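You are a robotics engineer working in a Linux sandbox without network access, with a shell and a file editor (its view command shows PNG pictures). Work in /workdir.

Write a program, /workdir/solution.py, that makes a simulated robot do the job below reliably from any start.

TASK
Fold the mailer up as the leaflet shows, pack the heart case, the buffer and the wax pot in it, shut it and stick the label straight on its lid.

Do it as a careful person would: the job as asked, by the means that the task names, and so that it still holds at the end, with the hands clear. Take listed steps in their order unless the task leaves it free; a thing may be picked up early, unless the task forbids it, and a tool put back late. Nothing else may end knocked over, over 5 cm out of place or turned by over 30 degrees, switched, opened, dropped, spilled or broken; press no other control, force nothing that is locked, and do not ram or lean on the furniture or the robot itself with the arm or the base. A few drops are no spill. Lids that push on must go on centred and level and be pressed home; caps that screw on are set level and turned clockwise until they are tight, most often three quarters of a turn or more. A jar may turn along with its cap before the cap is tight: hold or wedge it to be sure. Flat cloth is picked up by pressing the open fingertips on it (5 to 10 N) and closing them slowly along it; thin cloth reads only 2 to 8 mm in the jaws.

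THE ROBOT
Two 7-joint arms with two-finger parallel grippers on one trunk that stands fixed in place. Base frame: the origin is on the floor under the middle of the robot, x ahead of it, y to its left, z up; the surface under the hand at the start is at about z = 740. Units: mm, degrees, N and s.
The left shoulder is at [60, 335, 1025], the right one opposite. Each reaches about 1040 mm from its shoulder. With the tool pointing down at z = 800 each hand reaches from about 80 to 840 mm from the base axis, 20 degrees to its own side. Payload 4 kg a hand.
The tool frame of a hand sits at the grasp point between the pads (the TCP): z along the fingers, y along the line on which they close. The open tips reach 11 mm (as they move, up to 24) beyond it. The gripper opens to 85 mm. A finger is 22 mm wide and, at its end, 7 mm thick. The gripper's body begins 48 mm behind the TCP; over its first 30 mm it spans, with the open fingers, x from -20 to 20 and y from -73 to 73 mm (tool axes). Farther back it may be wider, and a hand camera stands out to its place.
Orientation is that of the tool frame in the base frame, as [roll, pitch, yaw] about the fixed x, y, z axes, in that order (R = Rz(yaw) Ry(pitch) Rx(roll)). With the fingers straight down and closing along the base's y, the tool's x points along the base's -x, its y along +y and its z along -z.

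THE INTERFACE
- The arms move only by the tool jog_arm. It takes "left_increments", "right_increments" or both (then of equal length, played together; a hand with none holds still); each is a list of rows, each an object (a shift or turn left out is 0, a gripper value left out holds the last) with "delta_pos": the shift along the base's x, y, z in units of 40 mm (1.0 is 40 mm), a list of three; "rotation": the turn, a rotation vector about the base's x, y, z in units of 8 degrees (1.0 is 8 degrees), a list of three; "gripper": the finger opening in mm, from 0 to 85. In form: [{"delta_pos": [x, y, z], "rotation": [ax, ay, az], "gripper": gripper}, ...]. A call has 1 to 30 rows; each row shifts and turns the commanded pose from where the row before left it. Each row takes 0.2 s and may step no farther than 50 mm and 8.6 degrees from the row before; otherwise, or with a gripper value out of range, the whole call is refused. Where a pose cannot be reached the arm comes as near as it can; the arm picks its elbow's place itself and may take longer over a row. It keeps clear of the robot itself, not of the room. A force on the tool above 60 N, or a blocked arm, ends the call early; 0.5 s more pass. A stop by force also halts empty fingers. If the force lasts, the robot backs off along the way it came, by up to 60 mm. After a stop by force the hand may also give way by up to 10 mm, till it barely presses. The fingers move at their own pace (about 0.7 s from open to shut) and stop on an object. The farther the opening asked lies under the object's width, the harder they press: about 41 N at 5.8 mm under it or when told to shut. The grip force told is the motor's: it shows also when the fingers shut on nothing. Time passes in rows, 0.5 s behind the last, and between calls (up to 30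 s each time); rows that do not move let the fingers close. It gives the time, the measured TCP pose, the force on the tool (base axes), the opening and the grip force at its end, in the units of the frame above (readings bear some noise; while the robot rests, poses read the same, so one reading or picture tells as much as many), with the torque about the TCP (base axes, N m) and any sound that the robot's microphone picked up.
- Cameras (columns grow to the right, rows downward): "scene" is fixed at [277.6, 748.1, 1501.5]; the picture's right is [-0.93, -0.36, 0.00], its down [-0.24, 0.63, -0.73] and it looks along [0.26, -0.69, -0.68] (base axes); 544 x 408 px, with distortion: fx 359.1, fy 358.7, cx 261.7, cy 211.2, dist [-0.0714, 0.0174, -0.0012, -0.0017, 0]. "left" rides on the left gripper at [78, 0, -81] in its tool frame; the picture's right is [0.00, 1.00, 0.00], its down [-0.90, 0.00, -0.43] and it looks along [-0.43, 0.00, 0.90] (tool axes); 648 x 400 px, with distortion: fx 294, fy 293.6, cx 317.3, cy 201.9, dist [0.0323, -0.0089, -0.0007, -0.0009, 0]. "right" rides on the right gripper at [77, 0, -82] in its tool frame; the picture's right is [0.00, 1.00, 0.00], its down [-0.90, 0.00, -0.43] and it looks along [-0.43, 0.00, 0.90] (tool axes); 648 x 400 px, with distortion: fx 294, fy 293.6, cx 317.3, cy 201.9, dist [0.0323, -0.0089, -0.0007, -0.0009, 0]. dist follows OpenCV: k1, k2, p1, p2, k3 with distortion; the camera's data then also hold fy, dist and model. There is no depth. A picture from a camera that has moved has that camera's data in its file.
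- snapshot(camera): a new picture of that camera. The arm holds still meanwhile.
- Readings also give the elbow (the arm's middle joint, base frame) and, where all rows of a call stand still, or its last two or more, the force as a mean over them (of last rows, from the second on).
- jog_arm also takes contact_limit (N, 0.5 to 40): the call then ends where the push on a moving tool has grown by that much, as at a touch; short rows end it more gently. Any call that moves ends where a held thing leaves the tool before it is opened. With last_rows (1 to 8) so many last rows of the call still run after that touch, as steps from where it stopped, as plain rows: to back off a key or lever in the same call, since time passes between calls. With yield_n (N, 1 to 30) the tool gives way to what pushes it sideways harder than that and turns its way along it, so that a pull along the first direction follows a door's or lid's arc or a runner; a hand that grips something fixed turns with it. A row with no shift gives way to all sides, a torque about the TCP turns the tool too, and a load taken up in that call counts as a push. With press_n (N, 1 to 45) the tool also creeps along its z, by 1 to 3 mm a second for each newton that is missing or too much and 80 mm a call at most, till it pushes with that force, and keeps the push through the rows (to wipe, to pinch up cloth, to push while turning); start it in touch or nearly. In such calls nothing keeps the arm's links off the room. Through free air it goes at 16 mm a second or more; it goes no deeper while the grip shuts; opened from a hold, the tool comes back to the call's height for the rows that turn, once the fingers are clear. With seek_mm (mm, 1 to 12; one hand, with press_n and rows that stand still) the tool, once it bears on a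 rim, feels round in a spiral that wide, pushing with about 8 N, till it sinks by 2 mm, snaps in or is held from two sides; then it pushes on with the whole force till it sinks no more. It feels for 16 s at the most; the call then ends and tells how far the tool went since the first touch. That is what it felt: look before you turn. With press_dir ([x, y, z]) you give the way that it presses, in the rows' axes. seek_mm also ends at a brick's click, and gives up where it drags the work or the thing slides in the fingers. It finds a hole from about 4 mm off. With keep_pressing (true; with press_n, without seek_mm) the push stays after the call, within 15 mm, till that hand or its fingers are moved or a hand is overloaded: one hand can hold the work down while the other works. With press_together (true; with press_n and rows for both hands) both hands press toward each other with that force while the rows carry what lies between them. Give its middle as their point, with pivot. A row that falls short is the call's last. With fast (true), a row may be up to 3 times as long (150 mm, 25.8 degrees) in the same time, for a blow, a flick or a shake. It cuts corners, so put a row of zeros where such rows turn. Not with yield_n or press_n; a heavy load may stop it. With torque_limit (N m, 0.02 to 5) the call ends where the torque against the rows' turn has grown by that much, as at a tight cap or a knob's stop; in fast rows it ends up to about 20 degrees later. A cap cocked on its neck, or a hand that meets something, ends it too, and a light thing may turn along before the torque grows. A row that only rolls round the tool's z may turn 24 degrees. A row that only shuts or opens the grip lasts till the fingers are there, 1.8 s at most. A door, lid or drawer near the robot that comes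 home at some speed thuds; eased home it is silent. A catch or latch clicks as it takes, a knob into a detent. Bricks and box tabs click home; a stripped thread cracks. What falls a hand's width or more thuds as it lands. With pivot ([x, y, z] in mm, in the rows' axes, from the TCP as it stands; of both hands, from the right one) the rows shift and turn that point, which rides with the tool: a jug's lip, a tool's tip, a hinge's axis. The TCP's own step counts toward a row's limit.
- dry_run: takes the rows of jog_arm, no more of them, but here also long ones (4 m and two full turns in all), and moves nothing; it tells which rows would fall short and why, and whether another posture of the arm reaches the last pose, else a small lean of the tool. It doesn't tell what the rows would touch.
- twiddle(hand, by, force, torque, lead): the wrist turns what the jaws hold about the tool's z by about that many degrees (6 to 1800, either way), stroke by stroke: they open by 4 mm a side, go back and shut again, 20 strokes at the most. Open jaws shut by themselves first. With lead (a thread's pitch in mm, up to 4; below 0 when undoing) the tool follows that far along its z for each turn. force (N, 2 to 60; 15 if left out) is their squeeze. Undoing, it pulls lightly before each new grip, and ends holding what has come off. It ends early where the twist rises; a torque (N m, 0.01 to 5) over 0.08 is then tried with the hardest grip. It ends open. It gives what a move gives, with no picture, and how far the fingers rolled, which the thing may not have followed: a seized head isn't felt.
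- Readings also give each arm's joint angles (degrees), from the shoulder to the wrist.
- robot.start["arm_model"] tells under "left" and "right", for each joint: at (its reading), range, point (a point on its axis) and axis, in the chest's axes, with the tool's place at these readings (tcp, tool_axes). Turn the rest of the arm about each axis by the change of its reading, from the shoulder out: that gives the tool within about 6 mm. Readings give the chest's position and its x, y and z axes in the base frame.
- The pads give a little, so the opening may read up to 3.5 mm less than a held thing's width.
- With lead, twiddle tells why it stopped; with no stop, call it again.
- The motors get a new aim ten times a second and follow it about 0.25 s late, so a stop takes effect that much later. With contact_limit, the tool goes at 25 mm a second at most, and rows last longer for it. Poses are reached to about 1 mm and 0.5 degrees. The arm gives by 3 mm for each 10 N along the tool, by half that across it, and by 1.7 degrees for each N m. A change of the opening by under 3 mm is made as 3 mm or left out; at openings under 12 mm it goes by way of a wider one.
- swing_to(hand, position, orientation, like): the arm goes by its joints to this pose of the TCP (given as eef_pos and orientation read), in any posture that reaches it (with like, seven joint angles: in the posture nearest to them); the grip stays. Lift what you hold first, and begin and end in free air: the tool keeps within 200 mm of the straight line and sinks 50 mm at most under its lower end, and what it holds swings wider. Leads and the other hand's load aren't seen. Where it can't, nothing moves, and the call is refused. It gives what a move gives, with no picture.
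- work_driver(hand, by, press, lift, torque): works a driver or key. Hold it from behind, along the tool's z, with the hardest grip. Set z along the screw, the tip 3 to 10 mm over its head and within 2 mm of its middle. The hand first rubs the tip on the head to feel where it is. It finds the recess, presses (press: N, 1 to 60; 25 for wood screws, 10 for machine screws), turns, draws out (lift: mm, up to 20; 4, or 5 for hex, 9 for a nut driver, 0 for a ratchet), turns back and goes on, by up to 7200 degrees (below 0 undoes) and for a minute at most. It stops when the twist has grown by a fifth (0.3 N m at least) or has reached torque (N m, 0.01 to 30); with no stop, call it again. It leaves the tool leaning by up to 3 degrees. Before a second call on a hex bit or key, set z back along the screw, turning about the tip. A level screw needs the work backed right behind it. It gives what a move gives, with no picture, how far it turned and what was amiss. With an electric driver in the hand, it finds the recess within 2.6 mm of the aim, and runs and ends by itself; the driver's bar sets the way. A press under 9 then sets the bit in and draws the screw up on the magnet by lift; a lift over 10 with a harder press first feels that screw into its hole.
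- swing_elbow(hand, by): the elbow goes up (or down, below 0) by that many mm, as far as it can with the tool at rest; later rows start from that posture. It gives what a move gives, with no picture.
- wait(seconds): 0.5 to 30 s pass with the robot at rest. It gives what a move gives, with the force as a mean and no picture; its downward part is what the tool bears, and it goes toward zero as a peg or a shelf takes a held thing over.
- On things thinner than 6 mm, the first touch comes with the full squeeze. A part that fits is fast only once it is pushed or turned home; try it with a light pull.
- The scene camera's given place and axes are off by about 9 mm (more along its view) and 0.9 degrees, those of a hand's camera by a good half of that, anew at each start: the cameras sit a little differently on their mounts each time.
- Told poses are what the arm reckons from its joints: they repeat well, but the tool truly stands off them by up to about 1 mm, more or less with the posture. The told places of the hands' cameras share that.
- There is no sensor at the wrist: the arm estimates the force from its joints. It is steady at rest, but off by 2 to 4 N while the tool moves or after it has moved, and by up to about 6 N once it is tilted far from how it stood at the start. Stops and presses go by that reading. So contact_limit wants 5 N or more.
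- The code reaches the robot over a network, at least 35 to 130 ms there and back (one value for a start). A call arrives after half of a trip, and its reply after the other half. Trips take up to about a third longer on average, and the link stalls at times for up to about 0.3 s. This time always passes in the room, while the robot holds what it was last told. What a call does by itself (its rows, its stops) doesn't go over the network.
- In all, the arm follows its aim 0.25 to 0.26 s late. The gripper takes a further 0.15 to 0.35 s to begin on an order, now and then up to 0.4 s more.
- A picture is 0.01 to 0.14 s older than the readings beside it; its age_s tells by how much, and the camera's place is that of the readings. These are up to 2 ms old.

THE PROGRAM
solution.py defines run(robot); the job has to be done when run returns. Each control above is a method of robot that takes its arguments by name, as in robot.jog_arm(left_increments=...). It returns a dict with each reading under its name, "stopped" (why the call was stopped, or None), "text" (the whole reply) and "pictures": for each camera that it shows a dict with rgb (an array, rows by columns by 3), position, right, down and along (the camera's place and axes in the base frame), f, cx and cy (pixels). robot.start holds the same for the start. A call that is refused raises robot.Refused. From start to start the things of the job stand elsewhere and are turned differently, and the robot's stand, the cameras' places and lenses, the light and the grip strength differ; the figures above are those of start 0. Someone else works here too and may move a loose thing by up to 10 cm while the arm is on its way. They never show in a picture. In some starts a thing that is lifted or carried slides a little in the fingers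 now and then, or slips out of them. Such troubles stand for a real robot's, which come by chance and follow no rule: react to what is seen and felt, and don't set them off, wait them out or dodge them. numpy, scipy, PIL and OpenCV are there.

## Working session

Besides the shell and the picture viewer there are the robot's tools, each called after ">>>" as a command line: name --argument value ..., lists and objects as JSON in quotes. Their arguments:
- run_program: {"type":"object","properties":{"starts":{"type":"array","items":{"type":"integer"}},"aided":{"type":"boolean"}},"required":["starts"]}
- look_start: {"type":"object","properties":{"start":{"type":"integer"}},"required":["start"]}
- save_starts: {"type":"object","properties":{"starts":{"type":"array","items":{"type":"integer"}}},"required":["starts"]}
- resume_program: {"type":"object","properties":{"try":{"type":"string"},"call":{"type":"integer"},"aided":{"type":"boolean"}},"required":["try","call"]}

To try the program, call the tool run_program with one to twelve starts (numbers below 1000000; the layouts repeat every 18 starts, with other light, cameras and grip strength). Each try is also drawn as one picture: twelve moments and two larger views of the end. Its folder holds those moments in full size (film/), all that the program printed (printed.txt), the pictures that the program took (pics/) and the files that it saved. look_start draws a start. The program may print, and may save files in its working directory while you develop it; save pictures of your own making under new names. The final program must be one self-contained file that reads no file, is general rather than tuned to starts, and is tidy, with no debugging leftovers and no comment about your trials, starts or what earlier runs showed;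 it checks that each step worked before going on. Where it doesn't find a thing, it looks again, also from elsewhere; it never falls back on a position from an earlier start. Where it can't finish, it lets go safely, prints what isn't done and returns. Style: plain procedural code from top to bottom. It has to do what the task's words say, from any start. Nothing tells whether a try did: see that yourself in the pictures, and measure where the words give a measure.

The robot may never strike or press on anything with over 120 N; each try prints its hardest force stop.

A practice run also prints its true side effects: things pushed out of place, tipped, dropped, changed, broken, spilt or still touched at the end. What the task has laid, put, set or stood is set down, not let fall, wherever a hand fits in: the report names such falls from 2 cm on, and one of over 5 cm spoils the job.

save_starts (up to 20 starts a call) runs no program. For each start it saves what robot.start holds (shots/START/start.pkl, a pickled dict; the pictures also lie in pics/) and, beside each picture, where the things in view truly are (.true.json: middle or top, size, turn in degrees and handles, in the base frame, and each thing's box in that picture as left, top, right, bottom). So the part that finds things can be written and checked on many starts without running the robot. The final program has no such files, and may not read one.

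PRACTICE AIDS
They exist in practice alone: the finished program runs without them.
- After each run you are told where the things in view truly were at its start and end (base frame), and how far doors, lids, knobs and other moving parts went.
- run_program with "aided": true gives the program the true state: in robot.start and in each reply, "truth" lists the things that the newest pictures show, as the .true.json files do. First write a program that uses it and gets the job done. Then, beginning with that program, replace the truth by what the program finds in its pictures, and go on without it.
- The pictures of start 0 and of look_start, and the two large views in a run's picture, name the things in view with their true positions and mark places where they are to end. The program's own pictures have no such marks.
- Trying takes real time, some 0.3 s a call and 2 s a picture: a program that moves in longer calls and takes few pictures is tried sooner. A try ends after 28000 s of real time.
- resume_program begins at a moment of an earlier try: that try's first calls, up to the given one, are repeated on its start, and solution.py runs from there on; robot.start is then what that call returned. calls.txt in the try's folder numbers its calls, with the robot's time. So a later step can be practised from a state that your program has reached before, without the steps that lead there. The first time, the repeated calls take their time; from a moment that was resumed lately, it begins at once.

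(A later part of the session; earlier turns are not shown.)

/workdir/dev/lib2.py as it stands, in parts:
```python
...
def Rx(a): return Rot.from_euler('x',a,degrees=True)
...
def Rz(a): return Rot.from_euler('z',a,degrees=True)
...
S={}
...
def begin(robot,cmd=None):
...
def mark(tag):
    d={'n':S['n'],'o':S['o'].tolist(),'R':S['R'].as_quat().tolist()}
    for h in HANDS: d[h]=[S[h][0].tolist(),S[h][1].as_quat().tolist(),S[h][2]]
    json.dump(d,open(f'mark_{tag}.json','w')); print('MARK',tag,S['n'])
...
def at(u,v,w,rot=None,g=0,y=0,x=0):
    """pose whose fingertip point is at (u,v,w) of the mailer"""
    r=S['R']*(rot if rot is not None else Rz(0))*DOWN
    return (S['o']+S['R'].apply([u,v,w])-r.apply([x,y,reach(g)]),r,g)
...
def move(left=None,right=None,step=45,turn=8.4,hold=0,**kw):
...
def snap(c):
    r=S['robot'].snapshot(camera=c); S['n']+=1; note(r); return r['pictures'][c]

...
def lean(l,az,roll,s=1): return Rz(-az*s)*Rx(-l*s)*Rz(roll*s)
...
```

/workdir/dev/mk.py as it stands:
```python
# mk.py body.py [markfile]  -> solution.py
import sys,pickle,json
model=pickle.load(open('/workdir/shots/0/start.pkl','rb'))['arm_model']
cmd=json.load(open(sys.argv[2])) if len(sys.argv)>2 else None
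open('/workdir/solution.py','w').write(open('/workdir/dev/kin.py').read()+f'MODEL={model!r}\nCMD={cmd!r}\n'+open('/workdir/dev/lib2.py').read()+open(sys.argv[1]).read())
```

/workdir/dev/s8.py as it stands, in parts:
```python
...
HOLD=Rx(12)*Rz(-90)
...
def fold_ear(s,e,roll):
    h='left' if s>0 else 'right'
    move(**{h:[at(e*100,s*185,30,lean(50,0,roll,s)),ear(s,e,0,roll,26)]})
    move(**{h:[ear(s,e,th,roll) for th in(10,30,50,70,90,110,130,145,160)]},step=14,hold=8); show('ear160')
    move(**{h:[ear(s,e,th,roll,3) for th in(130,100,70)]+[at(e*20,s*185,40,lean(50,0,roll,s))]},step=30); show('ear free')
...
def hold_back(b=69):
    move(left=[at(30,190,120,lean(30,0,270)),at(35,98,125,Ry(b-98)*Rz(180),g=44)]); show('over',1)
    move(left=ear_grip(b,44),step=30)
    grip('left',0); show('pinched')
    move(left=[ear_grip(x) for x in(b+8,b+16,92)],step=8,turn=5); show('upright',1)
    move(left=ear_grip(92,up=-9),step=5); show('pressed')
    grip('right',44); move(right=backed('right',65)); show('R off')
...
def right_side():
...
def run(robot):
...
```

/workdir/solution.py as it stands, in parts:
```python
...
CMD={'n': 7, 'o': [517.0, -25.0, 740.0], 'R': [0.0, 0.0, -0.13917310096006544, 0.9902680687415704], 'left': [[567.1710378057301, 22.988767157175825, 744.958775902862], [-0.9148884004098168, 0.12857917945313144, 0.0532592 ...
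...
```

```bash
cd /workdir; cat dev/s8.py; echo ------; cat dev/s7.py
```

```text
def turned(pose,pivot,rot):
    p,r,g=pose; c=S['o']+S['R'].apply(pivot); q=S['R']*rot*S['R'].inv()
    return (c+q.apply(p-c),q*r,g)
def jaw(pose,g): return (pose[0],pose[1],g)
HOLD=Rx(12)*Rz(-90)
def holder(rho=0,t=0):
    return turned(turned(at(-59,-25,42,HOLD),[-59,0,1.35],Ry(t)),[0,-149,3.35],Rx(rho))
def take_front(u=-65):
    move(right=[at(u,-37,100,HOLD,g=54)])
    move(right=at(u,-25,44,HOLD,g=54),step=30)
    move(right=holder(),hold=2); show('grip',1)
def drag(x,y,a):
    move(left=[shifted('left',[0,10,40]),at(0,200,110,lean(50,0,180))],right=[at(-85,-20,105,g=54)])
    take_front()
    set_frame(x,y,a,z=2); p2=holder(); set_frame(x,y,a)
    move(right=[p2,holder()],step=20,turn=5); show('dragged',1)
def backpush(th,rho,l,az=18,d=48,v=80,off=13):
    p=np.array([59+d*cosd(th)+off*sind(th),v,1.35+d*sind(th)-off*cosd(th)]); c=np.array([0,-149,3.35])
    return at(*(c+Rx(rho).apply(p-c)),lean(l,az,180))
def back_wall():
    move(left=[at(90,230,90,lean(60,12,180)),backpush(-25,33,65,v=200)],right=holder()); show('ready',1)
    move(right=[holder(11),holder(22),holder(33)],turn=6); show('rolled',1)
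    move(left=backpush(-25,33,65),step=30)
    move(left=[backpush(th,33,65) for th in(0,15,30)],step=15); show('30')
    P=[(45,28,63),(60,20,61),(75,10,58),(90,0,55)]
    move(left=[backpush(*p) for p in P],right=[holder(p[1]) for p in P],step=18); show('90',1)
    move(left=[backpush(105,0,53,15),backpush(120,0,51,12),backpush(133,0,50,10)],right=[holder(0,-4),holder(0,-12)],step=15); show('133',1)
    pause(5); show('held')
    move(left=[backpush(110,0,53,15),backpush(85,0,56),backpush(60,0,58,off=20),backpush(60,0,58,off=25,v=200)],right=[holder(0,-12),holder()],step=30); show('free')
def ear(s,e,th,roll,out=0,D=38):
    off=11*abs(cosd(th))+4.5*sind(th)+1.35+out
    return at(e*(59-D*sind(th)+off*cosd(th)),s*(95+D*cosd(th)+off*sind(th)),16,lean(50,0,roll,s))
def fold_ear(s,e,roll):
    h='left' if s>0 else 'right'
    move(**{h:[at(e*100,s*185,30,lean(50,0,roll,s)),ear(s,e,0,roll,26)]})
    move(**{h:[ear(s,e,th,roll) for th in(10,30,50,70,90,110,130,145,160)]},step=14,hold=8); show('ear160')
    move(**{h:[ear(s,e,th,roll,3) for th in(130,100,70)]+[at(e*20,s*185,40,lean(50,0,roll,s))]},step=30); show('ear free')
def ear_grip(b,g=0,up=0,rho=0):
    p=turned(at(33,95,37+up,Ry(-30)*Rz(180),g=0),[59,0,1.35],Ry(90-b))
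    return jaw(turned(p,[0,98,0],Rx(-rho)),g)
def hold_back(b=69):
    move(left=[at(30,190,120,lean(30,0,270)),at(35,98,125,Ry(b-98)*Rz(180),g=44)]); show('over',1)
    move(left=ear_grip(b,44),step=30)
    grip('left',0); show('pinched')
    move(left=[ear_grip(x) for x in(b+8,b+16,92)],step=8,turn=5); show('upright',1)
    move(left=ear_grip(92,up=-9),step=5); show('pressed')
    grip('right',44); move(right=backed('right',65)); show('R off')
def flap(s,A,B,l,g,u=-12,psi=0,D=42):
    gam=A+2*B; roll=180 if s>0 else 0; tilt=18*min(1,A/90)*(s>0)
    c=np.array([98,1.35])+75*np.array([cosd(A),sind(A)])+7*np.array([cosd(A+B),sind(A+B)])
    p=c+D*np.array([cosd(gam),sind(gam)])+(2+(3*cosd(psi)+11*sind(psi))*abs(sind(gam)))*np.array([sind(gam),-cosd(gam)])
    if g is None:
        run=(98+2*(psi==0)-p[0])/cosd(psi); g=run/cosd(l)-3.5; u=u+run*sind(psi)
    return at(u,s*p[0],p[1],Ry(-tilt)*Rz(s*psi)*lean(l,0,roll,s),g=g,y=g/2+3.5)
def right_side():
    s=-1
    move(right=[at(-12,-285,40,lean(53,0,0,s)),at(-12,-280,16,lean(53,0,0,s))],left=[ear_grip(92,up=-6),ear_grip(92,up=-6,rho=11)]); show('rolled',1)
    move(right=at(-12,-226,16,lean(53,0,0,s)),step=30)
    move(right=flap(s,20,0,53,0),left=ear_grip(92,up=-9),turn=4); show('under')
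    move(right=[flap(s,*a) for a in[(32,1,53,0),(45,2,52,0),(60,4,50,0),(75,6,45,0),(90,8,40,0)]],step=20); show('A90',1)
    move(right=[flap(s,*a) for a in[(90,13,33,14,-17,8),(90,18,27,28,-22,16),(90,23,22,42,-27,24),(90,28,18,56,-32,32),(90,33,15,68,-36,39),(90,39,15,74,-36,45),(90,45,15,None,-88,45)]],step=20); show('B45',1); mark('B45'); snap('scene')
    move(right=flap(s,90,45,15,None,-62,45),step=8); show('front in')
    move(right=[flap(s,90,B,l,None,-62,45) for B,l in[(51,14),(56,12),(62,10),(68,8)]],step=20); show('B68')
    move(right=[flap(s,90,B,l,None,-62,45) for B,l in[(74,6),(80,4),(85,2)]],step=20); show('B85')
    move(right=flap(s,90,90,0,None,-62,45)); show('B90')
    grip('right',12); show('pinch',1)
    grip('right',36); show('open')
def run(robot):
    begin(robot,CMD); true_frame()
    try:
        drag(490,-20,0); mark('dragged')
        fold_ear(1,-1,180); mark('fe')
        back_wall(); mark('back')
        move(left=at(110,215,60,lean(50,0,215)))
        fold_ear(1,1,360); mark('be')
        hold_back(); mark('hold')
        move(right=at(-100,-185,110,lean(50,0,0,-1)))
        fold_ear(-1,-1,0); fold_ear(-1,1,0); mark('ears')
        right_side(); mark('right'); snap('scene')
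    except Halt: pass
    print('real',time.time()-S['t0'])
------
def turned(pose,pivot,rot):
    p,r,g=pose; c=S['o']+S['R'].apply(pivot); q=S['R']*rot*S['R'].inv()
    return (c+q.apply(p-c),q*r,g)
HOLD=Rx(20)*Rz(-90)
def holder(rho=0,t=0):
    return turned(turned(at(-59,-60,42,HOLD),[-59,0,1.35],Ry(t)),[0,-149,3.35],Rx(rho))
def take_front(u=-65):
    move(right=[at(u,-80,100,HOLD,g=54)])
    move(right=at(u,-60,44,HOLD,g=54),step=30)
    move(right=holder(),hold=2); show('grip',1)
def drag(x,y,a):
    move(left=[shifted('left',[0,10,40]),at(40,200,110,lean(50,0,180))],right=[at(-85,-30,105,g=54)])
    take_front()
    set_frame(x,y,a,z=2); p2=holder(); set_frame(x,y,a)
    move(right=[p2,holder()],step=20,turn=5); show('dragged',1)
def backpush(th,d=58,v=74,off=13,dv=0):
    l=np.interp(th,[30,100],[62,52]); az=np.interp(th,[30,90],[15,20]); roll=np.interp(th,[30,90],[90,70])
    return at(59+d*cosd(th)+off*sind(th),v+dv,1.35+d*sind(th)-off*cosd(th),lean(l,az,roll))
def back_wall():
    move(left=[at(130,230,70,lean(58,12,100)),backpush(30,dv=140)]); show('ready',1)
    move(right=[holder(11),holder(22)],turn=5); show('rolled',1)
    move(left=backpush(30),step=30)
    move(right=holder(0),step=15,turn=3); show('flat',1)
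    move(left=[backpush(45),backpush(60),backpush(75)],step=15); show('75')
    move(left=[backpush(90),backpush(105),backpush(115)],step=15); show('115')
    move(left=[backpush(128),backpush(140),backpush(154),backpush(168)],right=[holder(0,-12),holder(0,-24)],step=15); show('168',1)
    pause(6); show('held',1)
    move(left=[backpush(th) for th in(140,110,90,80)]+[backpush(80,dv=120,off=25)],right=[holder(0,-24)]*3+[holder()],step=30); show('free')
def ear(s,e,th,roll,out=0,D=38):
    off=11*abs(cosd(th))+4.5*sind(th)+1.35+out
    return at(e*(59-D*sind(th)+off*cosd(th)),s*(95+D*cosd(th)+off*sind(th)),13,lean(50,0,roll,s))
def fold_ear(s,e,roll):
    h='left' if s>0 else 'right'
    move(**{h:[at(e*100,s*185,30,lean(50,0,roll,s)),ear(s,e,0,roll,24)]}); show('at ear',1)
    move(**{h:[ear(s,e,th,roll) for th in(10,30,50,70,90,110,130,145,158)]},step=14,hold=8); show('ear158')
    move(**{h:[ear(s,e,th,roll,3) for th in(130,100,70)]+[at(e*20,s*185,40,lean(50,0,roll,s))]},step=30); show('ear free')
def flap(s,A,B,l,g,D=42,u=-12,dv=0):
    gam=A+2*B; roll=180 if s>0 else 0; tilt=18*min(1,A/90)*(s>0)
    c=np.array([98,1.35])+75*np.array([cosd(A),sind(A)])+7*np.array([cosd(A+B),sind(A+B)])
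    p=c+D*np.array([cosd(gam),sind(gam)])+5*np.array([sind(gam),-cosd(gam)])
    return at(u,s*(p[0]+dv),p[1],Ry(-tilt)*lean(l,0,roll,s),g=g,y=g/2+3.5)
def side(s):
    h='left' if s>0 else 'right'; roll=180 if s>0 else 0
    move(left=[at(0,240,70,lean(50,0,270)),at(-12,285,40,lean(53,0,roll)),at(-12,280,16,lean(53,0,roll))],right=[holder(),holder(),holder(10)]); show('rolled',1)
    move(left=at(-12,226,16,lean(53,0,roll)),step=30)
    move(left=flap(s,20,0,53,0),right=holder(),turn=4); show('under')
    move(left=[flap(s,*a) for a in[(32,1,53,0),(45,2,52,0),(60,4,50,0)]],step=20); show('A60')
    move(left=[flap(s,*a) for a in[(75,6,45,0),(90,8,40,0)]],step=20); show('A90',1)
    move(left=[flap(s,*a) for a in[(90,14,36,12),(90,20,32,24),(90,26,29,36),(90,32,26,48),(90,38,23,58),(90,45,20,62)]],step=20); show('B45',1); mark('B45'); snap('scene')
    move(left=[flap(s,*a) for a in[(90,51,18,59),(90,56,15,55),(90,62,12,49),(90,68,10,42)]],step=20); show('B68')
    move(left=[flap(s,*a) for a in[(90,74,8,34),(90,80,5,26),(90,85,2,18)]],step=20); show('B85')
    move(left=flap(s,90,90,0,9.7)); show('B90')
    grip('left',0); show('pinch',1)
    grip('left',30); show('open')
def run(robot):
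    begin(robot,CMD)
    try:
        grip('right',20); grip('right',0); show('regrip')
        move(left=at(110,215,60,lean(50,0,215)))
        fold_ear(1,1,360); mark('ears')
        side(1); mark('left'); snap('scene')
    except Halt: pass
    print('real',time.time()-S['t0'])
```

```bash
cd /workdir; cat dev/s6.py; echo -----; cat dev/s3.py; echo ------; cat dev/kin.py; echo -----; cat dev/geo.py; echo ----; cat dev/g5.py; cat dev/last.sh; cat dev/mont.py
```

```text
def turned(pose,pivot,rot):
    p,r,g=pose; c=S['o']+S['R'].apply(pivot); q=S['R']*rot*S['R'].inv()
    return (c+q.apply(p-c),q*r,g)
HOLD=Rx(20)*Rz(-90)
def holder(rho=0,t=0):
    return turned(turned(at(-59,-60,42,HOLD),[-59,0,1.35],Ry(t)),[0,-149,3.35],Rx(rho))
def take_front(u=-65):
    move(right=[at(u,-80,100,HOLD,g=54)])
    move(right=at(u,-60,44,HOLD,g=54),step=30)
    move(right=holder(),hold=2); show('grip',1)
def drag(x,y,a):
    move(left=[shifted('left',[0,10,40]),at(40,200,110,lean(50,0,180))],right=[at(-85,-30,105,g=54)])
    take_front()
    set_frame(x,y,a,z=2); p2=holder(); set_frame(x,y,a)
    move(right=[p2,holder()],step=20,turn=5); show('dragged',1)
def backpush(th,d=58,v=74,off=13,dv=0):
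    l=np.interp(th,[30,100],[62,52]); az=np.interp(th,[30,90],[15,20]); roll=np.interp(th,[30,90],[90,70])
    return at(59+d*cosd(th)+off*sind(th),v+dv,1.35+d*sind(th)-off*cosd(th),lean(l,az,roll))
def back_wall():
    move(left=[at(130,230,70,lean(58,12,100)),backpush(30,dv=140)]); show('ready',1)
    move(right=[holder(11),holder(22)],turn=5); show('rolled',1)
    move(left=backpush(30),step=30)
    move(right=holder(0),step=15,turn=3); show('flat',1)
    move(left=[backpush(45),backpush(60),backpush(75)],step=15); show('75')
    move(left=[backpush(90),backpush(105),backpush(115)],step=15); show('115')
    move(left=[backpush(128),backpush(140),backpush(154),backpush(168)],right=[holder(0,-12),holder(0,-24)],step=15); show('168',1)
    pause(6); show('held',1)
    move(left=[backpush(th) for th in(140,110,90,80)]+[backpush(80,dv=120,off=25)],right=[holder(0,-24)]*3+[holder()],step=30); show('free')
def ear(s,e,th,out=0,D=38):
    off=11*abs(cosd(th))+4.5*sind(th)+1.35+out
    return at(e*(59-D*sind(th)+off*cosd(th)),s*(95+D*cosd(th)+off*sind(th)),13,lean(50,0,180,s))
def fold_ear(s,e):
    h='left' if s>0 else 'right'
    move(**{h:[at(e*92,s*185,30,lean(50,0,180,s)),ear(s,e,0,20)]}); show('at ear',1)
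    move(**{h:[ear(s,e,th) for th in(10,30,50,70,90,110,130,145,158)]},step=14,hold=8); show('ear158')
    move(**{h:[ear(s,e,th,3) for th in(130,100,70)]+[at(e*20,s*185,40,lean(50,0,180,s))]},step=30); show('ear free')
def run(robot):
    begin(robot,CMD)
    try:
        move(left=at(40,200,110,lean(50,0,180)))
        fold_ear(1,-1); mark('fe')
        back_wall(); mark('back')
        fold_ear(1,1); mark('ears'); snap('scene'); snap('left')
    except Halt: pass
    print('real',time.time()-S['t0'])
-----
def front_wall():
    G=50; Y=G/2+3.5; V=0
    LR=lean(45,0,180)
    swing('left',at(45,120,200,lean(30,0,180)),[0,45,-15,90,10,50,-30])
    move(left=[at(45,45,110,LR),at(45,42,16,LR)],right=[at(-155,V,100,g=G),at(-155,V,12,g=G)])
    move(left=at(35,43,-12,LR),right=at(-152,V,0,Rz(-5),g=G),step=9); show('down',1)
    move(right=[at(-135,V+Y,0,Rz(-5),g=G,y=Y)],step=4)
    move(right=[at(-140,V-Y,0,Rz(-5)*Rx(10),g=G,y=-Y),at(-134,V-Y,0.3,Rz(5)*Rx(10),g=G,y=-Y)],turn=3); show('yaw')
    move(right=[at(u,V-Y,w,Rz(5)*Rx(10),g=G,y=-Y) for u,w in [(-131,14),(-120,30)]]+[at(u,V,w,g=G) for u,w in [(-100,48),(-70,58),(-48,56),(-30,47),(-17,33)]],step=14,hold=8); show('lift')
    move(right=[at(u,V,w,g=G) for u,w in [(-48,56),(-90,65)]],step=30); show('free')
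GRIP=(-59,-25,40,Rz(-90))
def drag(x,y,a):
    move(left=[shifted('left',[0,10,40]),at(150,130,130,lean(45,0,180))],right=[at(-85,-10,105,g=50),at(-64,-25,105,Rz(-90),g=50)])
    move(right=at(-64,-25,42,Rz(-90),g=50),step=30)
    move(right=at(*GRIP),hold=2); show('grip',1)
    set_frame(x,y,a,z=2); p2=at(*GRIP); set_frame(x,y,a)
    move(right=[p2,at(*GRIP)],step=20,turn=5); show('dragged',1)
def carry(f,t,d):
    return at(59-(118+d)*cosd(f)+38.65*sind(t),-25,1.35+(118+d)*sind(f)+38.65*cosd(t),Ry(t)*Rz(-90))
def back_wall():
    LR=lean(45,0,180)
    move(left=[at(228,60,80,LR),at(228,58,16,LR)])
    move(left=at(228,55,-4,LR),step=9); show('pinned',1)
    move(right=[carry(f,f/15,f/40) for f in(15,30,45,60,75,90)],step=25); show('90',1)
    move(right=[carry(f,f/15,2) for f in(105,120,135)],step=25); show('135',1)
    move(right=[carry(f,f/15,2) for f in(145,153)],step=25); show('153',1)
    pause(6); show('held')
    move(right=[carry(f,f/15,2) for f in(135,120,105,90)],step=25); show('90',1)
    move(left=[at(228,75,40,LR),at(200,230,110,LR)]); show('L off')
    move(right=[carry(f,0,-1) for f in(80,65,50)],step=25); show('50')
    move(right=[carry(f,0,-1) for f in(35,20)]+[at(*GRIP)],step=25); show('0',1)
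    grip('right',40); show('open')
def run(robot):
    begin(robot,CMD); true_frame()
    try:
        drag(490,-20,0); mark('dragged')
        back_wall(); mark('back')
    except Halt: pass
    print('real',time.time()-S['t0'])
------
import numpy as np
from scipy.spatial.transform import Rotation as Rot
def rotm(ax,a):
    K=np.array([[0,-ax[2],ax[1]],[ax[2],0,-ax[0]],[-ax[1],ax[0],0]]);return np.eye(3)+np.sin(a)*K+(1-np.cos(a))*K@K
def fk(m,q,chest=np.array([0,0,1025.])):
    R=np.eye(3);t=np.zeros(3);pts=[];axs=[]
    for a0,p,ax,a in zip(m['at'],m['point'],m['axis'],q):
        p=R@np.array(p)+t; ax=R@(np.array(ax)/np.linalg.norm(ax)); pts.append(p+chest);axs.append(ax)
        r=rotm(ax,np.radians(a-a0)); R=r@R; t=r@(t-p)+p
    return np.array(pts),np.array(axs),R@np.array(m['tcp'])+t+chest,R@np.array(m['tool_axes']).T
def reach_(g): return np.sqrt(57**2-(g/2-6)**2)-32.7
def hand_spheres(g):
    """(x,y,z,r) in the tool frame"""
    t=reach_(g);s=[]
    for sg in(-1,1):
        for z in(4,12,20,28,36):
            for x in(-7,0,7): s.append((x,sg*(g/2+3.5),t-z,4))
            if z>4:
                for x in(-5,5): s.append((x,sg*(g/2+8),t-z,5))
        a=np.array([sg*(g/2+25),t-52]); b=np.array([sg*(55+8*g/85),-65-25*g/85]); c=np.array([sg*(g/2+10),t-45]); d=np.array([sg*13,-80])
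        for f in np.linspace(0,1,5):
            for x in(-9,9):
                p=a+(b-a)*f; s.append((x,p[0],p[1],9))
                p=c+(d-c)*f; s.append((x*1.3,p[0],p[1],7))
    s+=[(0,y,-70,19) for y in(-15,15)]+[(0,y,-88,19) for y in(-23,0,23)]
    s+=[(0,0,-z,40) for z in(135,160,185,210,235,260,285)]+[(x,y,-112,10) for x,y in[(28,0),(-28,0),(20,20),(20,-20),(-20,20),(-20,-20),(0,28),(0,-28)]]
    s+=[(-48,y,-z,11) for y in(-10,10) for z in(96,115)]
    s+=[(84,0,-101,19),(62,0,-115,7),(48,0,-121,7)]+[(62,y,-158,19) for y in(-28,0,28)]
    return np.array(s,float)
def arm_spheres(pts):
    s=[]
    for i,j,r in[(1,3,48),(3,5,44)]:
        for f in np.linspace(0,1,9): s.append((*(pts[i]+(pts[j]-pts[i])*f),r+(8 if f in(0,1) else 0)))
    return np.array(s)
def spheres(m,q,g,p=None,R=None):
    pts,_,p0,R0=fk(m,q)
    if p is None: p,R=p0,R0
    h=hand_spheres(g); h[:,:3]=h[:,:3]@R.T+p
    return h,arm_spheres(pts)
def gap(a,b):
    return (np.linalg.norm(a[:,None,:3]-b[None,:,:3],axis=2)-a[:,None,3]-b[None,:,3]).min()
def clearance(model,r):
    o={}
    for h in('left','right'):
        o[h]=spheres(model[h],r[h+'_joint angles'],r[h+'_opening'],np.array(r[h+'_eef_pos']),Rot.from_euler('xyz',r[h+'_orientation'],degrees=True).as_matrix())
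    L,R=o['left'],o['right']
    return gap(L[0],R[0]),min(gap(L[1],R[1]),gap(L[0],R[1]),gap(L[1],R[0]))
-----
import sys; sys.path.insert(0,'/workdir/dev')
from kin import *
import cv2
exec(open('/workdir/dev/lib2.py').read())
def mirror(P): return [(u,-v) for u,v in P]
def sym(P): return P+mirror(P)[::-1]
PAN={'floor':(None,None,sym([(-59,98),(59,98)])),
 'front':('floor',((-59,0),(0,1)),sym([(-59,94.5),(-134,94.5)])),
 'back':('floor',((59,0),(0,-1)),sym([(59,94.5),(134,94.5)])),
 'lid':('back',((134,0),(0,-1)),sym([(134,87),(248,87)])),
 'flap':('lid',((248,0),(0,-1)),sym([(248,81),(305,81),(317,69)]))}
for s,n in((1,'L'),(-1,'R')):
    m=(lambda P:P) if s>0 else mirror
    PAN['fe'+n]=('front',((0,95*s),(s,0)),m([(-61,95),(-61,149),(-120,149),(-130,139),(-130,95)]))
    PAN['be'+n]=('back',((0,95*s),(s,0)),m([(61,95),(61,149),(120,149),(130,139),(130,95)]))
    PAN['wing'+n]=('lid',((0,87*s),(s,0)),m([(140,87),(148,112),(165,136),(187,151),(220,151),(242,87)]))
    PAN['out'+n]=('floor',((0,98*s),(s,0)),m([(-59,98),(59,98),(59,173),(-59,173)]))
    PAN['top'+n]=('out'+n,((0,173*s),(s,0)),m([(-57,173),(57,173),(57,180),(-57,180)]))
    PAN['in'+n]=('top'+n,((0,180*s),(s,0)),m([(-55,180),(55,180),(52,250),(-52,250)]))
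def place(name,P,A):
    P=np.c_[P,np.full(len(P),1.35)]
    while PAN[name][0]:
        (p,ax)=PAN[name][1]; p=np.array([*p,1.35])
        P=Rot.from_rotvec(np.array([*ax,0.])*A.get(name,0),degrees=True).apply(P-p)+p
        name=PAN[name][0]
    return P
def fill(poly,d=4):
    poly=np.array(poly,np.float32); lo,hi=poly.min(0),poly.max(0)
    G=np.array([(u,v) for u in np.arange(lo[0],hi[0],d) for v in np.arange(lo[1],hi[1],d)])
    G=G[[cv2.pointPolygonTest(poly,(float(u),float(v)),False)>=0 for u,v in G]]
    E=np.vstack([np.linspace(a,b,int(np.linalg.norm(b-a)/2)+2) for a,b in zip(poly,np.roll(poly,1,0))])
    return np.vstack([G,E])
PTS={n:fill(PAN[n][2]) for n in PAN}
def hs(pose):
    p,r,g=pose; h=hand_spheres(g); h[:,:3]=r.apply(h[:,:3])+p; return h
def check(tag,pose,A,other=None,hand='left',frame=None):
    """gaps of fingertips (t) and of the rest of the hand to each panel"""
    h=hs(pose); loc=hand_spheres(pose[2]); tipmask=loc[:,2]>reach(pose[2])-14
    s=f'{tag}:'
    for n in PAN:
        P=S['R'].apply(place(n,PTS[n],A))+S['o']
        d=(np.linalg.norm(h[:,None,:3]-P[None],axis=2).min(1)-h[:,3]-1.35)
        a,b=d[tipmask].min(),d[~tipmask].min()
        if min(a,b)<7:
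            k=np.where(~tipmask)[0][d[~tipmask].argmin()]
            s+=f' {n} t{a:.0f}/{b:.0f}'+(f'@{(loc[k,:3]*[1,1,-1]+[0,0,reach(pose[2])]).round().astype(int).tolist()}'.replace(' ','') if b<4 else '')
    low=(h[~tipmask,2]-h[~tipmask,3]).min()-740
    w=pose[0]-pose[1].apply([0,0,310]); sh=np.array([60,335 if hand=='left' else -335,1025])
    s+=f' | low {low:.0f} wrist {np.linalg.norm(w-sh):.0f}'
    if other is not None: s+=f' other {gap(h,hs(other)):.0f}'
    print(s)
import pickle
ARM=pickle.load(open('/workdir/shots/0/start.pkl','rb'))['arm_model']
LO=np.array([r[0] for r in ARM['left']['range']]); HI=np.array([r[1] for r in ARM['left']['range']])
def ik(hand,pose,q,pref=None,it=60):
    q=np.array(q,float); p1,r1=pose[0],pose[1]
    for i in range(it):
        pts,axs,p,R=fk(ARM[hand],q)
        e=np.r_[(p1-p)/300,(r1*Rot.from_matrix(R).inv()).as_rotvec()]
        J=np.vstack([np.cross(axs,p-pts).T/300,axs.T])
        W=np.where((q>=HI-1e-6)|(q<=LO+1e-6),0.05,1.0)
        Jw=J*W; Ji=(Jw.T@np.linalg.inv(Jw@Jw.T+1e-4*np.eye(6)))*W[:,None]
        dq=Ji@e
        if pref is not None and i<it-8: dq+=(np.eye(7)-Ji@J)@np.radians(np.array(pref)-q)*0.2
        dq*=min(1,0.3/(abs(dq).max()+1e-9)); q=np.clip(q+np.degrees(dq),LO,HI)
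        if pref is None and np.linalg.norm(e)<1e-4: break
    return q,np.linalg.norm(e[:3])*300+np.degrees(np.linalg.norm(e[3:])),pts[3]
def follow(hand,poses,q,pref=None,tags=None):
    for k,P in enumerate(poses):
        q,e,el=ik(hand,P,q,pref)
        print(tags[k] if tags else k,np.round(q).astype(int).tolist(),'elbow',np.round(el).astype(int).tolist(),'ERR %.0f'%e if e>0.5 else '')
    return q
----
exec(open('/workdir/dev/geo.py').read())
set_frame(490,-20,0)
def turned(pose,pivot,rot):
    p,r,g=pose; c=S['o']+S['R'].apply(pivot); q=S['R']*rot*S['R'].inv()
    return (c+q.apply(p-c),q*r,g)
def rolled(rho,pv=-149):
    R0,o0=S['R'],S['o']; p=np.array([0,pv,3.35])
    S['R']=R0*Rx(rho); S['o']=o0+R0.apply(p-Rx(rho).apply(p)); return R0,o0
def backpush(th,rho,l,az,roll,d=52,v=74,off=13):
    p=np.array([59+d*cosd(th)+off*sind(th),v,1.35+d*sind(th)-off*cosd(th)]); c=np.array([0,-149,3.35])
    return at(*(c+Rx(rho).apply(p-c)),lean(l,az,roll))
import sys
for name,path in {'a':[(-15,30,62,12,90),(0,30,62,12,90),(15,28,62,14,95),(30,24,62,16,110),(45,18,62,18,130),(60,10,62,20,155),(75,0,60,20,180),(90,0,55,20,180),(110,0,52,15,180),(130,0,50,10,180)],
   'b':[(-15,32,64,15,120),(0,32,64,15,120),(15,32,64,17,130),(30,30,62,19,140),(45,25,60,20,155),(60,17,58,20,170),(75,8,56,20,180),(90,0,54,20,180),(110,0,52,15,180),(130,0,50,10,180)],
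   'c':[(-20,33,65,18,180),(0,33,65,18,180),(15,33,65,18,180),(30,33,65,18,180),(45,28,63,18,180),(60,20,61,18,180),(75,10,58,18,180),(90,0,55,18,180),(110,0,52,15,180),(130,0,50,10,180)]}.items():
    print('--',name); P=[]
    for th,rho,l,az,roll in path:
        p=backpush(th,rho,l,az,roll); P.append(p)
        R0,o0=rolled(rho); check(f'th{th}',p,{'front':90,'feL':85,'back':max(th,0),'lid':min(0,95-th)}); S['R'],S['o']=R0,o0
    follow('left',P[::3],[-30,87,-73,84,27,55,120 if path[0][4]<100 else 30])
ls -d /workdir/runs/* | tail -1
import sys,glob
from PIL import Image, ImageDraw
# usage: mont.py out cols scale files...
out,cols,scale=sys.argv[1],int(sys.argv[2]),float(sys.argv[3])
fs=sys.argv[4:]
ims=[]
for f in fs:
    im=Image.open(f).convert('RGB')
    if f.endswith('left.png') or f.endswith('right.png'): im=im.rotate(180)
    im=im.resize((int(im.size[0]*scale),int(im.size[1]*scale)),Image.LANCZOS)
    ImageDraw.Draw(im).text((3,3),f.split('/')[-1],fill=(255,255,0))
    ims.append(im)
w=max(i.size[0] for i in ims);h=max(i.size[1] for i in ims)
M=Image.new('RGB',(w*cols,h*((len(ims)+cols-1)//cols)))
for i,im in enumerate(ims): M.paste(im,((i%cols)*w,(i//cols)*h))
M.save(out)
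```

View /workdir/start0/pics/000_scene.png

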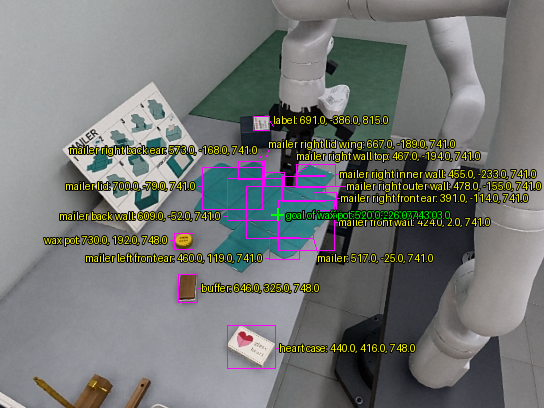

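```bash
cd /workdir; ls runs/023_start0 runs/023_start0/film; cat runs/023_start0/printed.txt | tail -50; cat shots/0/pics/000_scene.true.json | head -c 3000
```

```text
runs/023_start0:
calls.txt
film
film.png
mark_B45.json
mark_ears.json
mark_left.json
pics
printed.txt
solution.py

runs/023_start0/film:
00_31s.png
01_37s.png
02_49s.png
03_54s.png
04_64s.png
05_70s.png
06_86s.png
07_91s.png
08_97s.png
09_98s.png
10_105s.png
11_105s.png
#27 t70 regrip: L[93.2,193.5,54.8] g0.0 F[4,1,-5] R[-59.2,-60.3,41.9] g2.9 F[0,0,0] gap 271/412
      [489, -19, 742] 0.0 0 fw=90 lbe=4 llw=-19 rbe=-1 rfe=-1
#29 t79 at ear: L[93.6,131.6,13.0] g0.0 F[2,1,-4] R[-59.3,-60.2,41.9] g2.9 F[0,-1,2] gap 222/370
      [-8, 60, -7, 89, -58, 54, -130][420, 387, 1235] [-4, 40, -34, 115, 6, 22, 63][329, -353, 1348]
      [489, -18, 742] 0.0 0 fw=90 lbe=4 lfe=84 llw=-19 rfe=-1
#30 t84 ear158: L[31.0,63.7,13.5] g0.0 F[1,1,-3] R[-58.8,-60.5,42.1] g2.9 F[0,0,0] gap 137/287
      [490, -19, 742] 0.0 0 bw=69 fw=90 lbe=150 lfe=84 llw=-19 rfe=-1
#31 t86 ear free: L[18.4,183.7,40.7] g0.0 F[3,1,-4] R[-59.1,-60.3,42.0] g2.9 F[0,0,0] gap 228/392
      [489, -19, 742] 0.0 0 fw=90 lbe=82 lfe=84 rbe=-1 rfe=-1
MARK ears 31
#32 t91 rolled: L[-13.3,279.2,16.0] g0.0 F[2,1,-4] R[-59.6,-69.0,57.0] g2.9 F[-1,1,2] gap 341/487
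      [-54, 70, -46, 102, -8, 43, 30][288, 650, 1176] [-19, 45, -45, 118, 4, 19, 72][335, -434, 1326]
      [488, -21, 767] 0.0 9 bw=68 fw=90 rfe=-1 riw=3 row=2 rwt=4
#34 t93 under: L[-13.7,217.2,35.9] g0.0 F[3,4,-4] R[-59.1,-60.2,42.6] g2.9 F[-2,-1,2] gap 259/425
      [489, -18, 742] 0.0 0 fw=90 lbe=81 lfe=84 liw=8 low=18 lwt=9 rfe=-1 rwt=1
#35 t95 A60: L[-13.0,159.9,107.0] g0.0 F[3,2,-4] R[-59.4,-60.3,42.2] g2.9 F[0,-2,0] gap 181/338
      [489, -19, 742] 0.0 0 fw=90 lbe=81 lfe=87 liw=6 low=60 lwt=7 rfe=-1 rwt=1
#36 t97 A90: L[-12.7,92.3,123.7] g0.0 F[3,4,-4] R[-59.2,-60.6,42.2] g2.9 F[0,-2,1] gap 105/253
      [-31, 45, -57, 124, -20, 4, 19][305, 489, 1328] [-4, 40, -34, 115, 6, 22, 63][328, -353, 1348]
      [489, -19, 742] 0.0 0 fw=90 lbe=90 lfe=90 liw=7 llw=-19 low=90 lwt=8 rfe=-1 rwt=1
#37 t98 B45: L[-10.1,81.5,76.5] g62.7 F[0,1,1] R[-58.9,-59.8,42.1] g2.9 F[2,-1,-1] gap 55/217
      [12, 32, -18, 122, -27, 3, 5][279, 290, 1382] [-3, 40, -33, 115, 6, 21, 63][328, -352, 1348]
      [490, -18, 742] 0.0 0 bw=68 fw=90 lbe=98 lfe=90 liw=20 low=90 lwt=65 rfe=-1 rwt=1
MARK B45 37
#39 t100 B68: L[-11.3,80.4,51.8] g42.5 F[2,1,2] R[-59.2,-60.1,42.0] g2.9 F[2,-1,0] gap 47/173
      [489, -19, 742] 0.0 0 bw=68 fw=90 lbe=92 lfe=90 liw=86 low=90 lwt=44 rfe=-1 rwt=1
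#40 t102 B85: L[-11.7,84.8,48.3] g34.3 F[-1,0,16] R[-59.0,-60.1,41.9] g2.9 F[3,0,-2] gap 46/144
      [489, -18, 741] 0.0 0 bw=68 fw=90 lbe=89 lfe=90 liw=107 low=89 lwt=35 rfe=-1 rwt=1
#41 t102 B90: L[-11.8,85.1,48.4] g34.1 F[-2,-2,18] ROT3 R[-59.0,-60.0,41.9] g2.9 F[3,0,0] gap 45/141
      [489, -18, 741] 0.0 0 bw=68 fw=90 lbe=89 lfe=90 liw=109 low=89 lwt=33 rfe=-1 rwt=1
#42 t103 pinch: L[-11.8,85.1,48.4] g34.1 F[-2,-2,18] ROT3 R[-59.1,-60.1,41.9] g2.9 F[3,0,0] gap 45/141
      [58, 36, 28, 115, -25, 17, -14][198, 120, 1362] [-3, 40, -33, 115, 6, 21, 63][328, -351, 1348]
      [489, -18, 741] 0.0 0 bw=68 fw=90 lbe=89 lfe=90 liw=110 low=89 lwt=33 rfe=-1 rwt=1
#43 t105 open: L[-11.8,84.6,49.4] g34.8 F[0,2,0] ROT3 R[-59.2,-60.0,41.9] g2.9 F[0,2,0] gap 45/144
      [489, -19, 742] 0.0 0 bw=68 fw=90 lbe=89 lfe=90 liw=110 low=89 lwt=31 rfe=-1 rwt=1
MARK left 43
real 105.38318181037903
{"time_s": 0.0, "things": [{"name": "mailer", "centre": [517.0, -25.0, 741.0], "size": [196.0, 118.0, 3.0], "yaw": -106.0, "tilt": 0, "foot_top_z": [740.0, 743.0], "box": [246, 186, 313, 238]}, {"name": "heart case", "centre": [440.0, 416.0, 748.0], "size": [90.0, 56.0, 16.0], "yaw": 170.0, "tilt": 0, "foot_top_z": [740.0, 756.0], "box": [227, 325, 275, 368]}, {"name": "mailer inside", "top": [520.0, -26.0, 743.0], "size": [152.0, 91.0], "yaw": -106.0}, {"name": "buffer", "centre": [646.0, 325.0, 748.0], "size": [70.0, 40.0, 16.0], "yaw": 115.0, "tilt": 0, "foot_top_z": [740.0, 756.0], "box": [178, 274, 197, 302]}, {"name": "wax pot", "centre": [730.0, 192.0, 748.0], "size": [50.0, 50.0, 17.0], "yaw": 25.0, "tilt": 0, "foot_top_z": [740.0, 757.0], "box": [174, 233, 193, 249]}, {"name": "label", "centre": [691.0, -386.0, 815.0], "size": [100.0, 91.0, 0.0], "yaw": -65.0, "tilt": 0, "foot_top_z": [814.0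, 816.0], "box": [253, 116, 269, 130]}, {"name": "mailer right outer wall", "centre": [478.0, -155.0, 741.0], "moves": "turns", "axis": [-0.96, 0.28, 0.0], "pivot": [489.0, -119.0, 741.0], "now": -0.0, "shut_open": [90.0, 0.0], "box": [282, 176, 325, 201]}, {"name": "mailer right wall top", "centre": [467.0, -194.0, 741.0], "moves": "turns", "axis": [-0.96, 0.28, 0.0], "pivot": [468.0, -191.0, 741.0], "now": 0.0, "shut_open": [90.0, 0.0], "box": [296, 175, 325, 187]}, {"name": "mailer right back ear", "centre": [573.0, -168.0, 741.0], "handles": [[564.0, -187.0, 741.0]], "moves": "turns", "axis": [-0.96, 0.28, 0.0], "pivot": [583.0, -143.0, 741.0], "now": 0.0, "shut_open": [90.0, 0.0], "box": [264, 172, 284, 186]}, {"name": "mailer right inner wall", "centre": [455.0, -233.0, 741.0], "handles": [[447.0, -261.0, 741.0]], "moves": "turns", "axis": [-0.96, 0.28, 0.0], "pivot": [466.0, -198.0, 741.0], "now": 0.0, "shut_open": [90.0, 0.0], "box": [296, 164, 335, 186]}, {"name": "mailer right front ear", "centre": [391.0, -114.0, 741.0], "handles": [[389.0, -135.0, 741.0]], "moves": "turns", "axis": [-0.96, 0.28, 0.0], "pivot": [396.0, -88.0, 741.0], "now": -0.0, "shut_open": [90.0, 0.0], "box": [313, 192, 336, 210]}, {"name": "mailer back wall", "centre": [609.0, -52.0, 741.0], "moves": "turns", "axis": [-0.28, -0.96, 0.0], "pivot": [573.0, -42.0, 741.0], "now": -0.0, "shut_open": [90.0, 0.0], "box": [227, 178, 281, 220]}, {"name": "mailer right lid wing", "centre": [667.0, -189.0, 741.0], "handles": [[669.0, -221.0, 741.0]], "moves": "turns", "axis": [-0.96, 0.28, 0.0], "pivot": [674.0, -162.0, 741.0], "now": 0.0, "shut_open": [90.0, 0.0], "box": [238, 161, 264, 179]}, {"name": "mailer left front ear", "centre": [460.0, 119.0, 741.0], "handles": [[469.0, 137.0, 741.0]], "moves":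 "turns", "axis": [0.96, -0.28, 0.0], "pivot": [450.0, 94.0, 741.0], "now": -0.0, "shut_open": [90.0, 0.0], "box": [269, 237, 299, 259]}, {"name": "mailer front wall", "centre": [424.0, 2.0, 741.0], "moves": "turns", "axis": [0.28, 0.96, 0.0], "pivot": [460.0, -8.0, 741.0], "now": 
```

```bash
cd /workdir; python - <<'E'
s=open('dev/s8.py').read()
s=s.replace("HOLD=Rx(12)*Rz(-90)","HOLD=Rx(20)*Rz(-90)").replace("at(-59,-25,42,HOLD)","at(-59,-60,42,HOLD)")
i=s.index("def run(robot)")
s=s[:i]+'''def run(robot):
    begin(robot,CMD)
    try:
        hold_back(); mark('hold')
        move(right=at(-100,-185,110,lean(50,0,0,-1)))
        fold_ear(-1,-1,0); fold_ear(-1,1,0); mark('ears')
        right_side(); mark('right'); snap('scene')
    except Halt: pass
    print('real',time.time()-S['t0'])
'''
open('dev/s9.py','w').write(s)
E
python dev/mk.py dev/s9.py runs/023_start0/mark_ears.json; cat runs/023_start0/calls.txt | sed -n 25,36p
```

```text
25 67.4 s jog_arm
26 68.6 s jog_arm
27 69.9 s jog_arm
28 74.3 s jog_arm
29 78.9 s jog_arm
30 83.9 s jog_arm
31 85.6 s jog_arm
32 91.2 s jog_arm
33 92.1 s jog_arm
34 93.3 s jog_arm
35 95.1 s jog_arm
36 96.6 s jog_arm
```

>>> resume_program --try "023_start0" --call 31 --aided true

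```text
start 0: the program ran to its end; ended at 134 s after 24 calls; force stops 0; side effects: pk box left back ear is still touched; pk box right side is still touched; pk box right inner is still touched; picture: runs/027_start0/film.png
truly, at the start (base frame, mm): mailer middle [517.0, -25.0, 741.0], turned -106.0 degrees; heart case middle [440.0, 416.0, 748.0], turned 170.0 degrees; mailer inside top [520.0, -26.0, 743.0], turned -106.0 degrees; buffer middle [646.0, 325.0, 748.0], turned 115.0 degrees; wax pot middle [730.0, 192.0, 748.0], turned 25.0 degrees; label middle [691.0, -386.0, 815.0], turned -65.0 degrees; mailer right outer wall middle [478.0, -155.0, 741.0], turned to -0.0 degrees (shut 90.0, open 0.0); mailer right wall top middle [467.0, -194.0, 741.0], turned to 0.0 degrees (shut 90.0, open 0.0); mailer right back ear middle [573.0, -168.0, 741.0], turned to 0.0 degrees (shut 90.0, open 0.0); mailer right inner wall middle [455.0, -233.0, 741.0], turned to 0.0 degrees (shut 90.0, open 0.0); mailer right front ear middle [391.0, -114.0, 741.0], turned to -0.0 degrees (shut 90.0, open 0.0); mailer back wall middle [609.0, -52.0, 741.0], turned to -0.0 degrees (shut 90.0, open 0.0); mailer right lid wing middle [667.0, -189.0, 741.0], turned to 0.0 degrees (shut 90.0, open 0.0); mailer left front ear middle [460.0, 119.0, 741.0], turned to -0.0 degrees (shut 90.0, open 0.0); mailer front wall middle [424.0, 2.0, 741.0], turned to -0.0 degrees (shut 90.0, open 0.0); mailer lid middle [700.0, -79.0, 741.0], turned to -0.0 degrees (shut 90.0, open 0.0)
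truly, at the end (base frame, mm): mailer middle [473.0, -9.0, 741.0], turned -103.0 degrees; heart case middle [440.0, 416.0, 748.0], turned 170.0 degrees; mailer inside top [477.0, -10.0, 743.0], turned -103.0 degrees; buffer middle [646.0, 325.0, 748.0], turned 115.0 degrees; wax pot middle [730.0, 192.0, 748.0], turned 25.0 degrees; label middle [691.0, -386.0, 815.0], turned -65.0 degrees; mailer right wall top middle [452.0, -104.0, 819.0], turned to 33.4 degrees (shut 90.0, open 0.0); mailer left back ear middle [524.0, 71.0, 777.0], turned to 102.5 degrees (shut 90.0, open 0.0); mailer right inner wall middle [458.0, -80.0, 794.0], turned to 107.9 degrees (shut 90.0, open 0.0); mailer right outer wall middle [452.0, -106.0, 779.0], turned to 89.4 degrees (shut 90.0, open 0.0); mailer right front ear middle [407.0, -92.0, 785.0], turned to 89.3 degrees (shut 90.0, open 0.0); mailer right back ear middle [483.0, -109.0, 777.0], turned to 89.5 degrees (shut 90.0, open 0.0); mailer left front ear middle [449.0, 96.0, 784.0], turned to 84.3 degrees (shut 90.0, open 0.0); mailer left outer wall middle [503.0, 123.0, 742.0], turned to 0.5 degrees (shut 90.0, open 0.0); mailer right lid wing middle [508.0, -135.0, 873.0], turned to -1.5 degrees (shut 90.0, open 0.0); mailer left lid wing middle [566.0, 86.0, 873.0], turned to -19.2 degrees (shut 90.0, open 0.0)
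truly, parts that move: mailer right outer wall turns from 90 (shut) to 0 (open) degrees: -0 at the start, -7.6 to 89.4 on the way, 89.4 at the end; mailer right wall top turns from 90 (shut) to 0 (open) degrees: 0 at the start, 0 to 33.4 on the way, 33.4 at the end; mailer right back ear turns from 90 (shut) to 0 (open) degrees: 0 at the start, -1.1 to 89.5 on the way, 89.5 at the end; mailer right inner wall turns from 90 (shut) to 0 (open) degrees: 0 at the start, 0 to 107.9 on the way, 107.9 at the end; mailer right front ear turns from 90 (shut) to 0 (open) degrees: -0 at the start, -1.1 to 166.7 on the way, 89.3 at the end; mailer back wall turns from 90 (shut) to 0 (open) degrees: -0 at the start, -0 to 92.3 on the way, 91.2 at the end; mailer right lid wing turns from 90 (shut) to 0 (open) degrees: 0 at the start, -4.3 to 14.9 on the way, -1.5 at the end; mailer left front ear turns from 90 (shut) to 0 (open) degrees: -0 at the start, -0 to 84.5 on the way, 84.3 at the end
0 bw=92 fw=70 lbe=97 lfe=84 llw=-19 low=10 lid=-4
#48 t123 under: L[33.1,92.6,36.9] g2.9 F[1,3,14] R[-12.9,-218.2,39.2] g0.0 F[0,0,1] gap 252/353
      [481, -15, 742] -7.0 0 bw=92 fw=70 lbe=97 lfe=84 llw=-19 lid=-4 riw=8 row=17
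#49 t125 A90: L[33.3,92.2,36.8] g2.9 F[1,3,14] R[-12.6,-92.9,123.6] g0.0 F[-2,-1,2] gap 118/194
      [69, 45, 38, 120, 42, -5, -89][174, 55, 1322] [-43, 70, -84, 109, 48, 44, 129][341, -604, 1178]
      [476, -11, 742] -10.0 0 bw=92 lbe=101 lfe=84 llw=-19 rbe=89 rfe=91 riw=9 rlw=-4 row=85
#50 t128 B45: L[33.4,91.9,37.2] g2.9 F[3,3,17] R[-65.2,-75.4,77.0] g66.4 F[1,1,4] gap 68/84
      [68, 44, 37, 120, 43, -4, -89][179, 60, 1325] [-3, 35, -46, 122, 55, 26, 52][298, -351, 1371]
      [471, -7, 741] -14.0 0 bw=92 lbe=104 lfe=84 llw=-19 rbe=90 rfe=91 riw=36 rlw=-3 row=88
MARK B45 50
#52 t130 front in: L[33.7,92.1,37.1] g2.9 F[3,4,17] R[-41.2,-75.6,75.6] g66.4 F[-2,0,2] gap 63/90
      [474, -9, 741] -12.0 0 bw=91 lbe=102 lfe=84 llw=-19 rbe=90 rfe=91 riw=36 rlw=-2 row=88
#53 t131 B68: L[33.9,92.0,37.1] g2.9 F[3,4,16] R[-37.5,-75.3,60.8] g58.7 F[3,2,15] gap 56/89
      [474, -9, 741] -12.0 0 bw=91 lbe=102 lfe=84 llw=-19 rbe=90 rfe=91 riw=87 rlw=-2 row=89
#54 t133 B85: L[33.9,91.1,37.0] g2.9 F[2,2,13] R[-38.0,-76.5,61.8] g38.5 F[10,7,39] ROT4 gap 58/83
      [473, -9, 741] -13.0 0 bw=91 lbe=102 lfe=84 llw=-19 rbe=90 rfe=89 riw=103 rlw=-2 row=89
#55 t134 FELL SHORT right: L[33.8,90.9,37.1] g2.9 F[3,2,15] R[-37.8,-76.8,61.8] g37.2 F[14,10,40] ROT5 gap 56/82
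      [68, 44, 37, 120, 43, -4, -88][178, 58, 1324] [0, 44, -48, 107, 47, 46, 63][347, -339, 1333]
      [473, -9, 741] -13.0 0 bw=91 lbe=102 lfe=84 llw=-19 rbe=90 rfe=89 riw=108 rlw=-2 row=89
time_s: 133.8
left_eef_pos: [510.7, 71.1, 797.3]
left_orientation: [179.4, -32.9, 0.3]
left_wrist_force: [2.7, 1.9, 14.7]
left_wrist_torque: [-0.19, -0.02, -0.05]
left_opening: 2.9
left_finger_force: 35.7
left_joint angles: [67.9, 44.2, 37.1, 120.0, 42.9, -3.9, -88.5]
left_elbow: [178.2, 58.1, 1324.0]
right_eef_pos: [450.4, -97.7, 824.6]
right_orientation: [175.3, 1.7, 135.9]
right_wrist_force: [14.5, 10.4, 39.9]
right_wrist_torque: [0.42, -1.08, 0.69]
right_opening: 37.2
right_finger_force: 35.8
right_joint angles: [-0.3, 43.6, -48.4, 106.6, 47.2, 46.2, 63.3]
right_elbow: [346.8, -338.9, 1333.0]
right joints allow a turn about the tool's z of: [320.0, -130.0]
chest position: [-0.4, 0.3, 1024.8]
chest axes: [[1.0, 0.0, 0.0005], [0.0, 1.0, -0.0003], [-0.0005, 0.0003, 1.0]]
real 137.44750142097473
```

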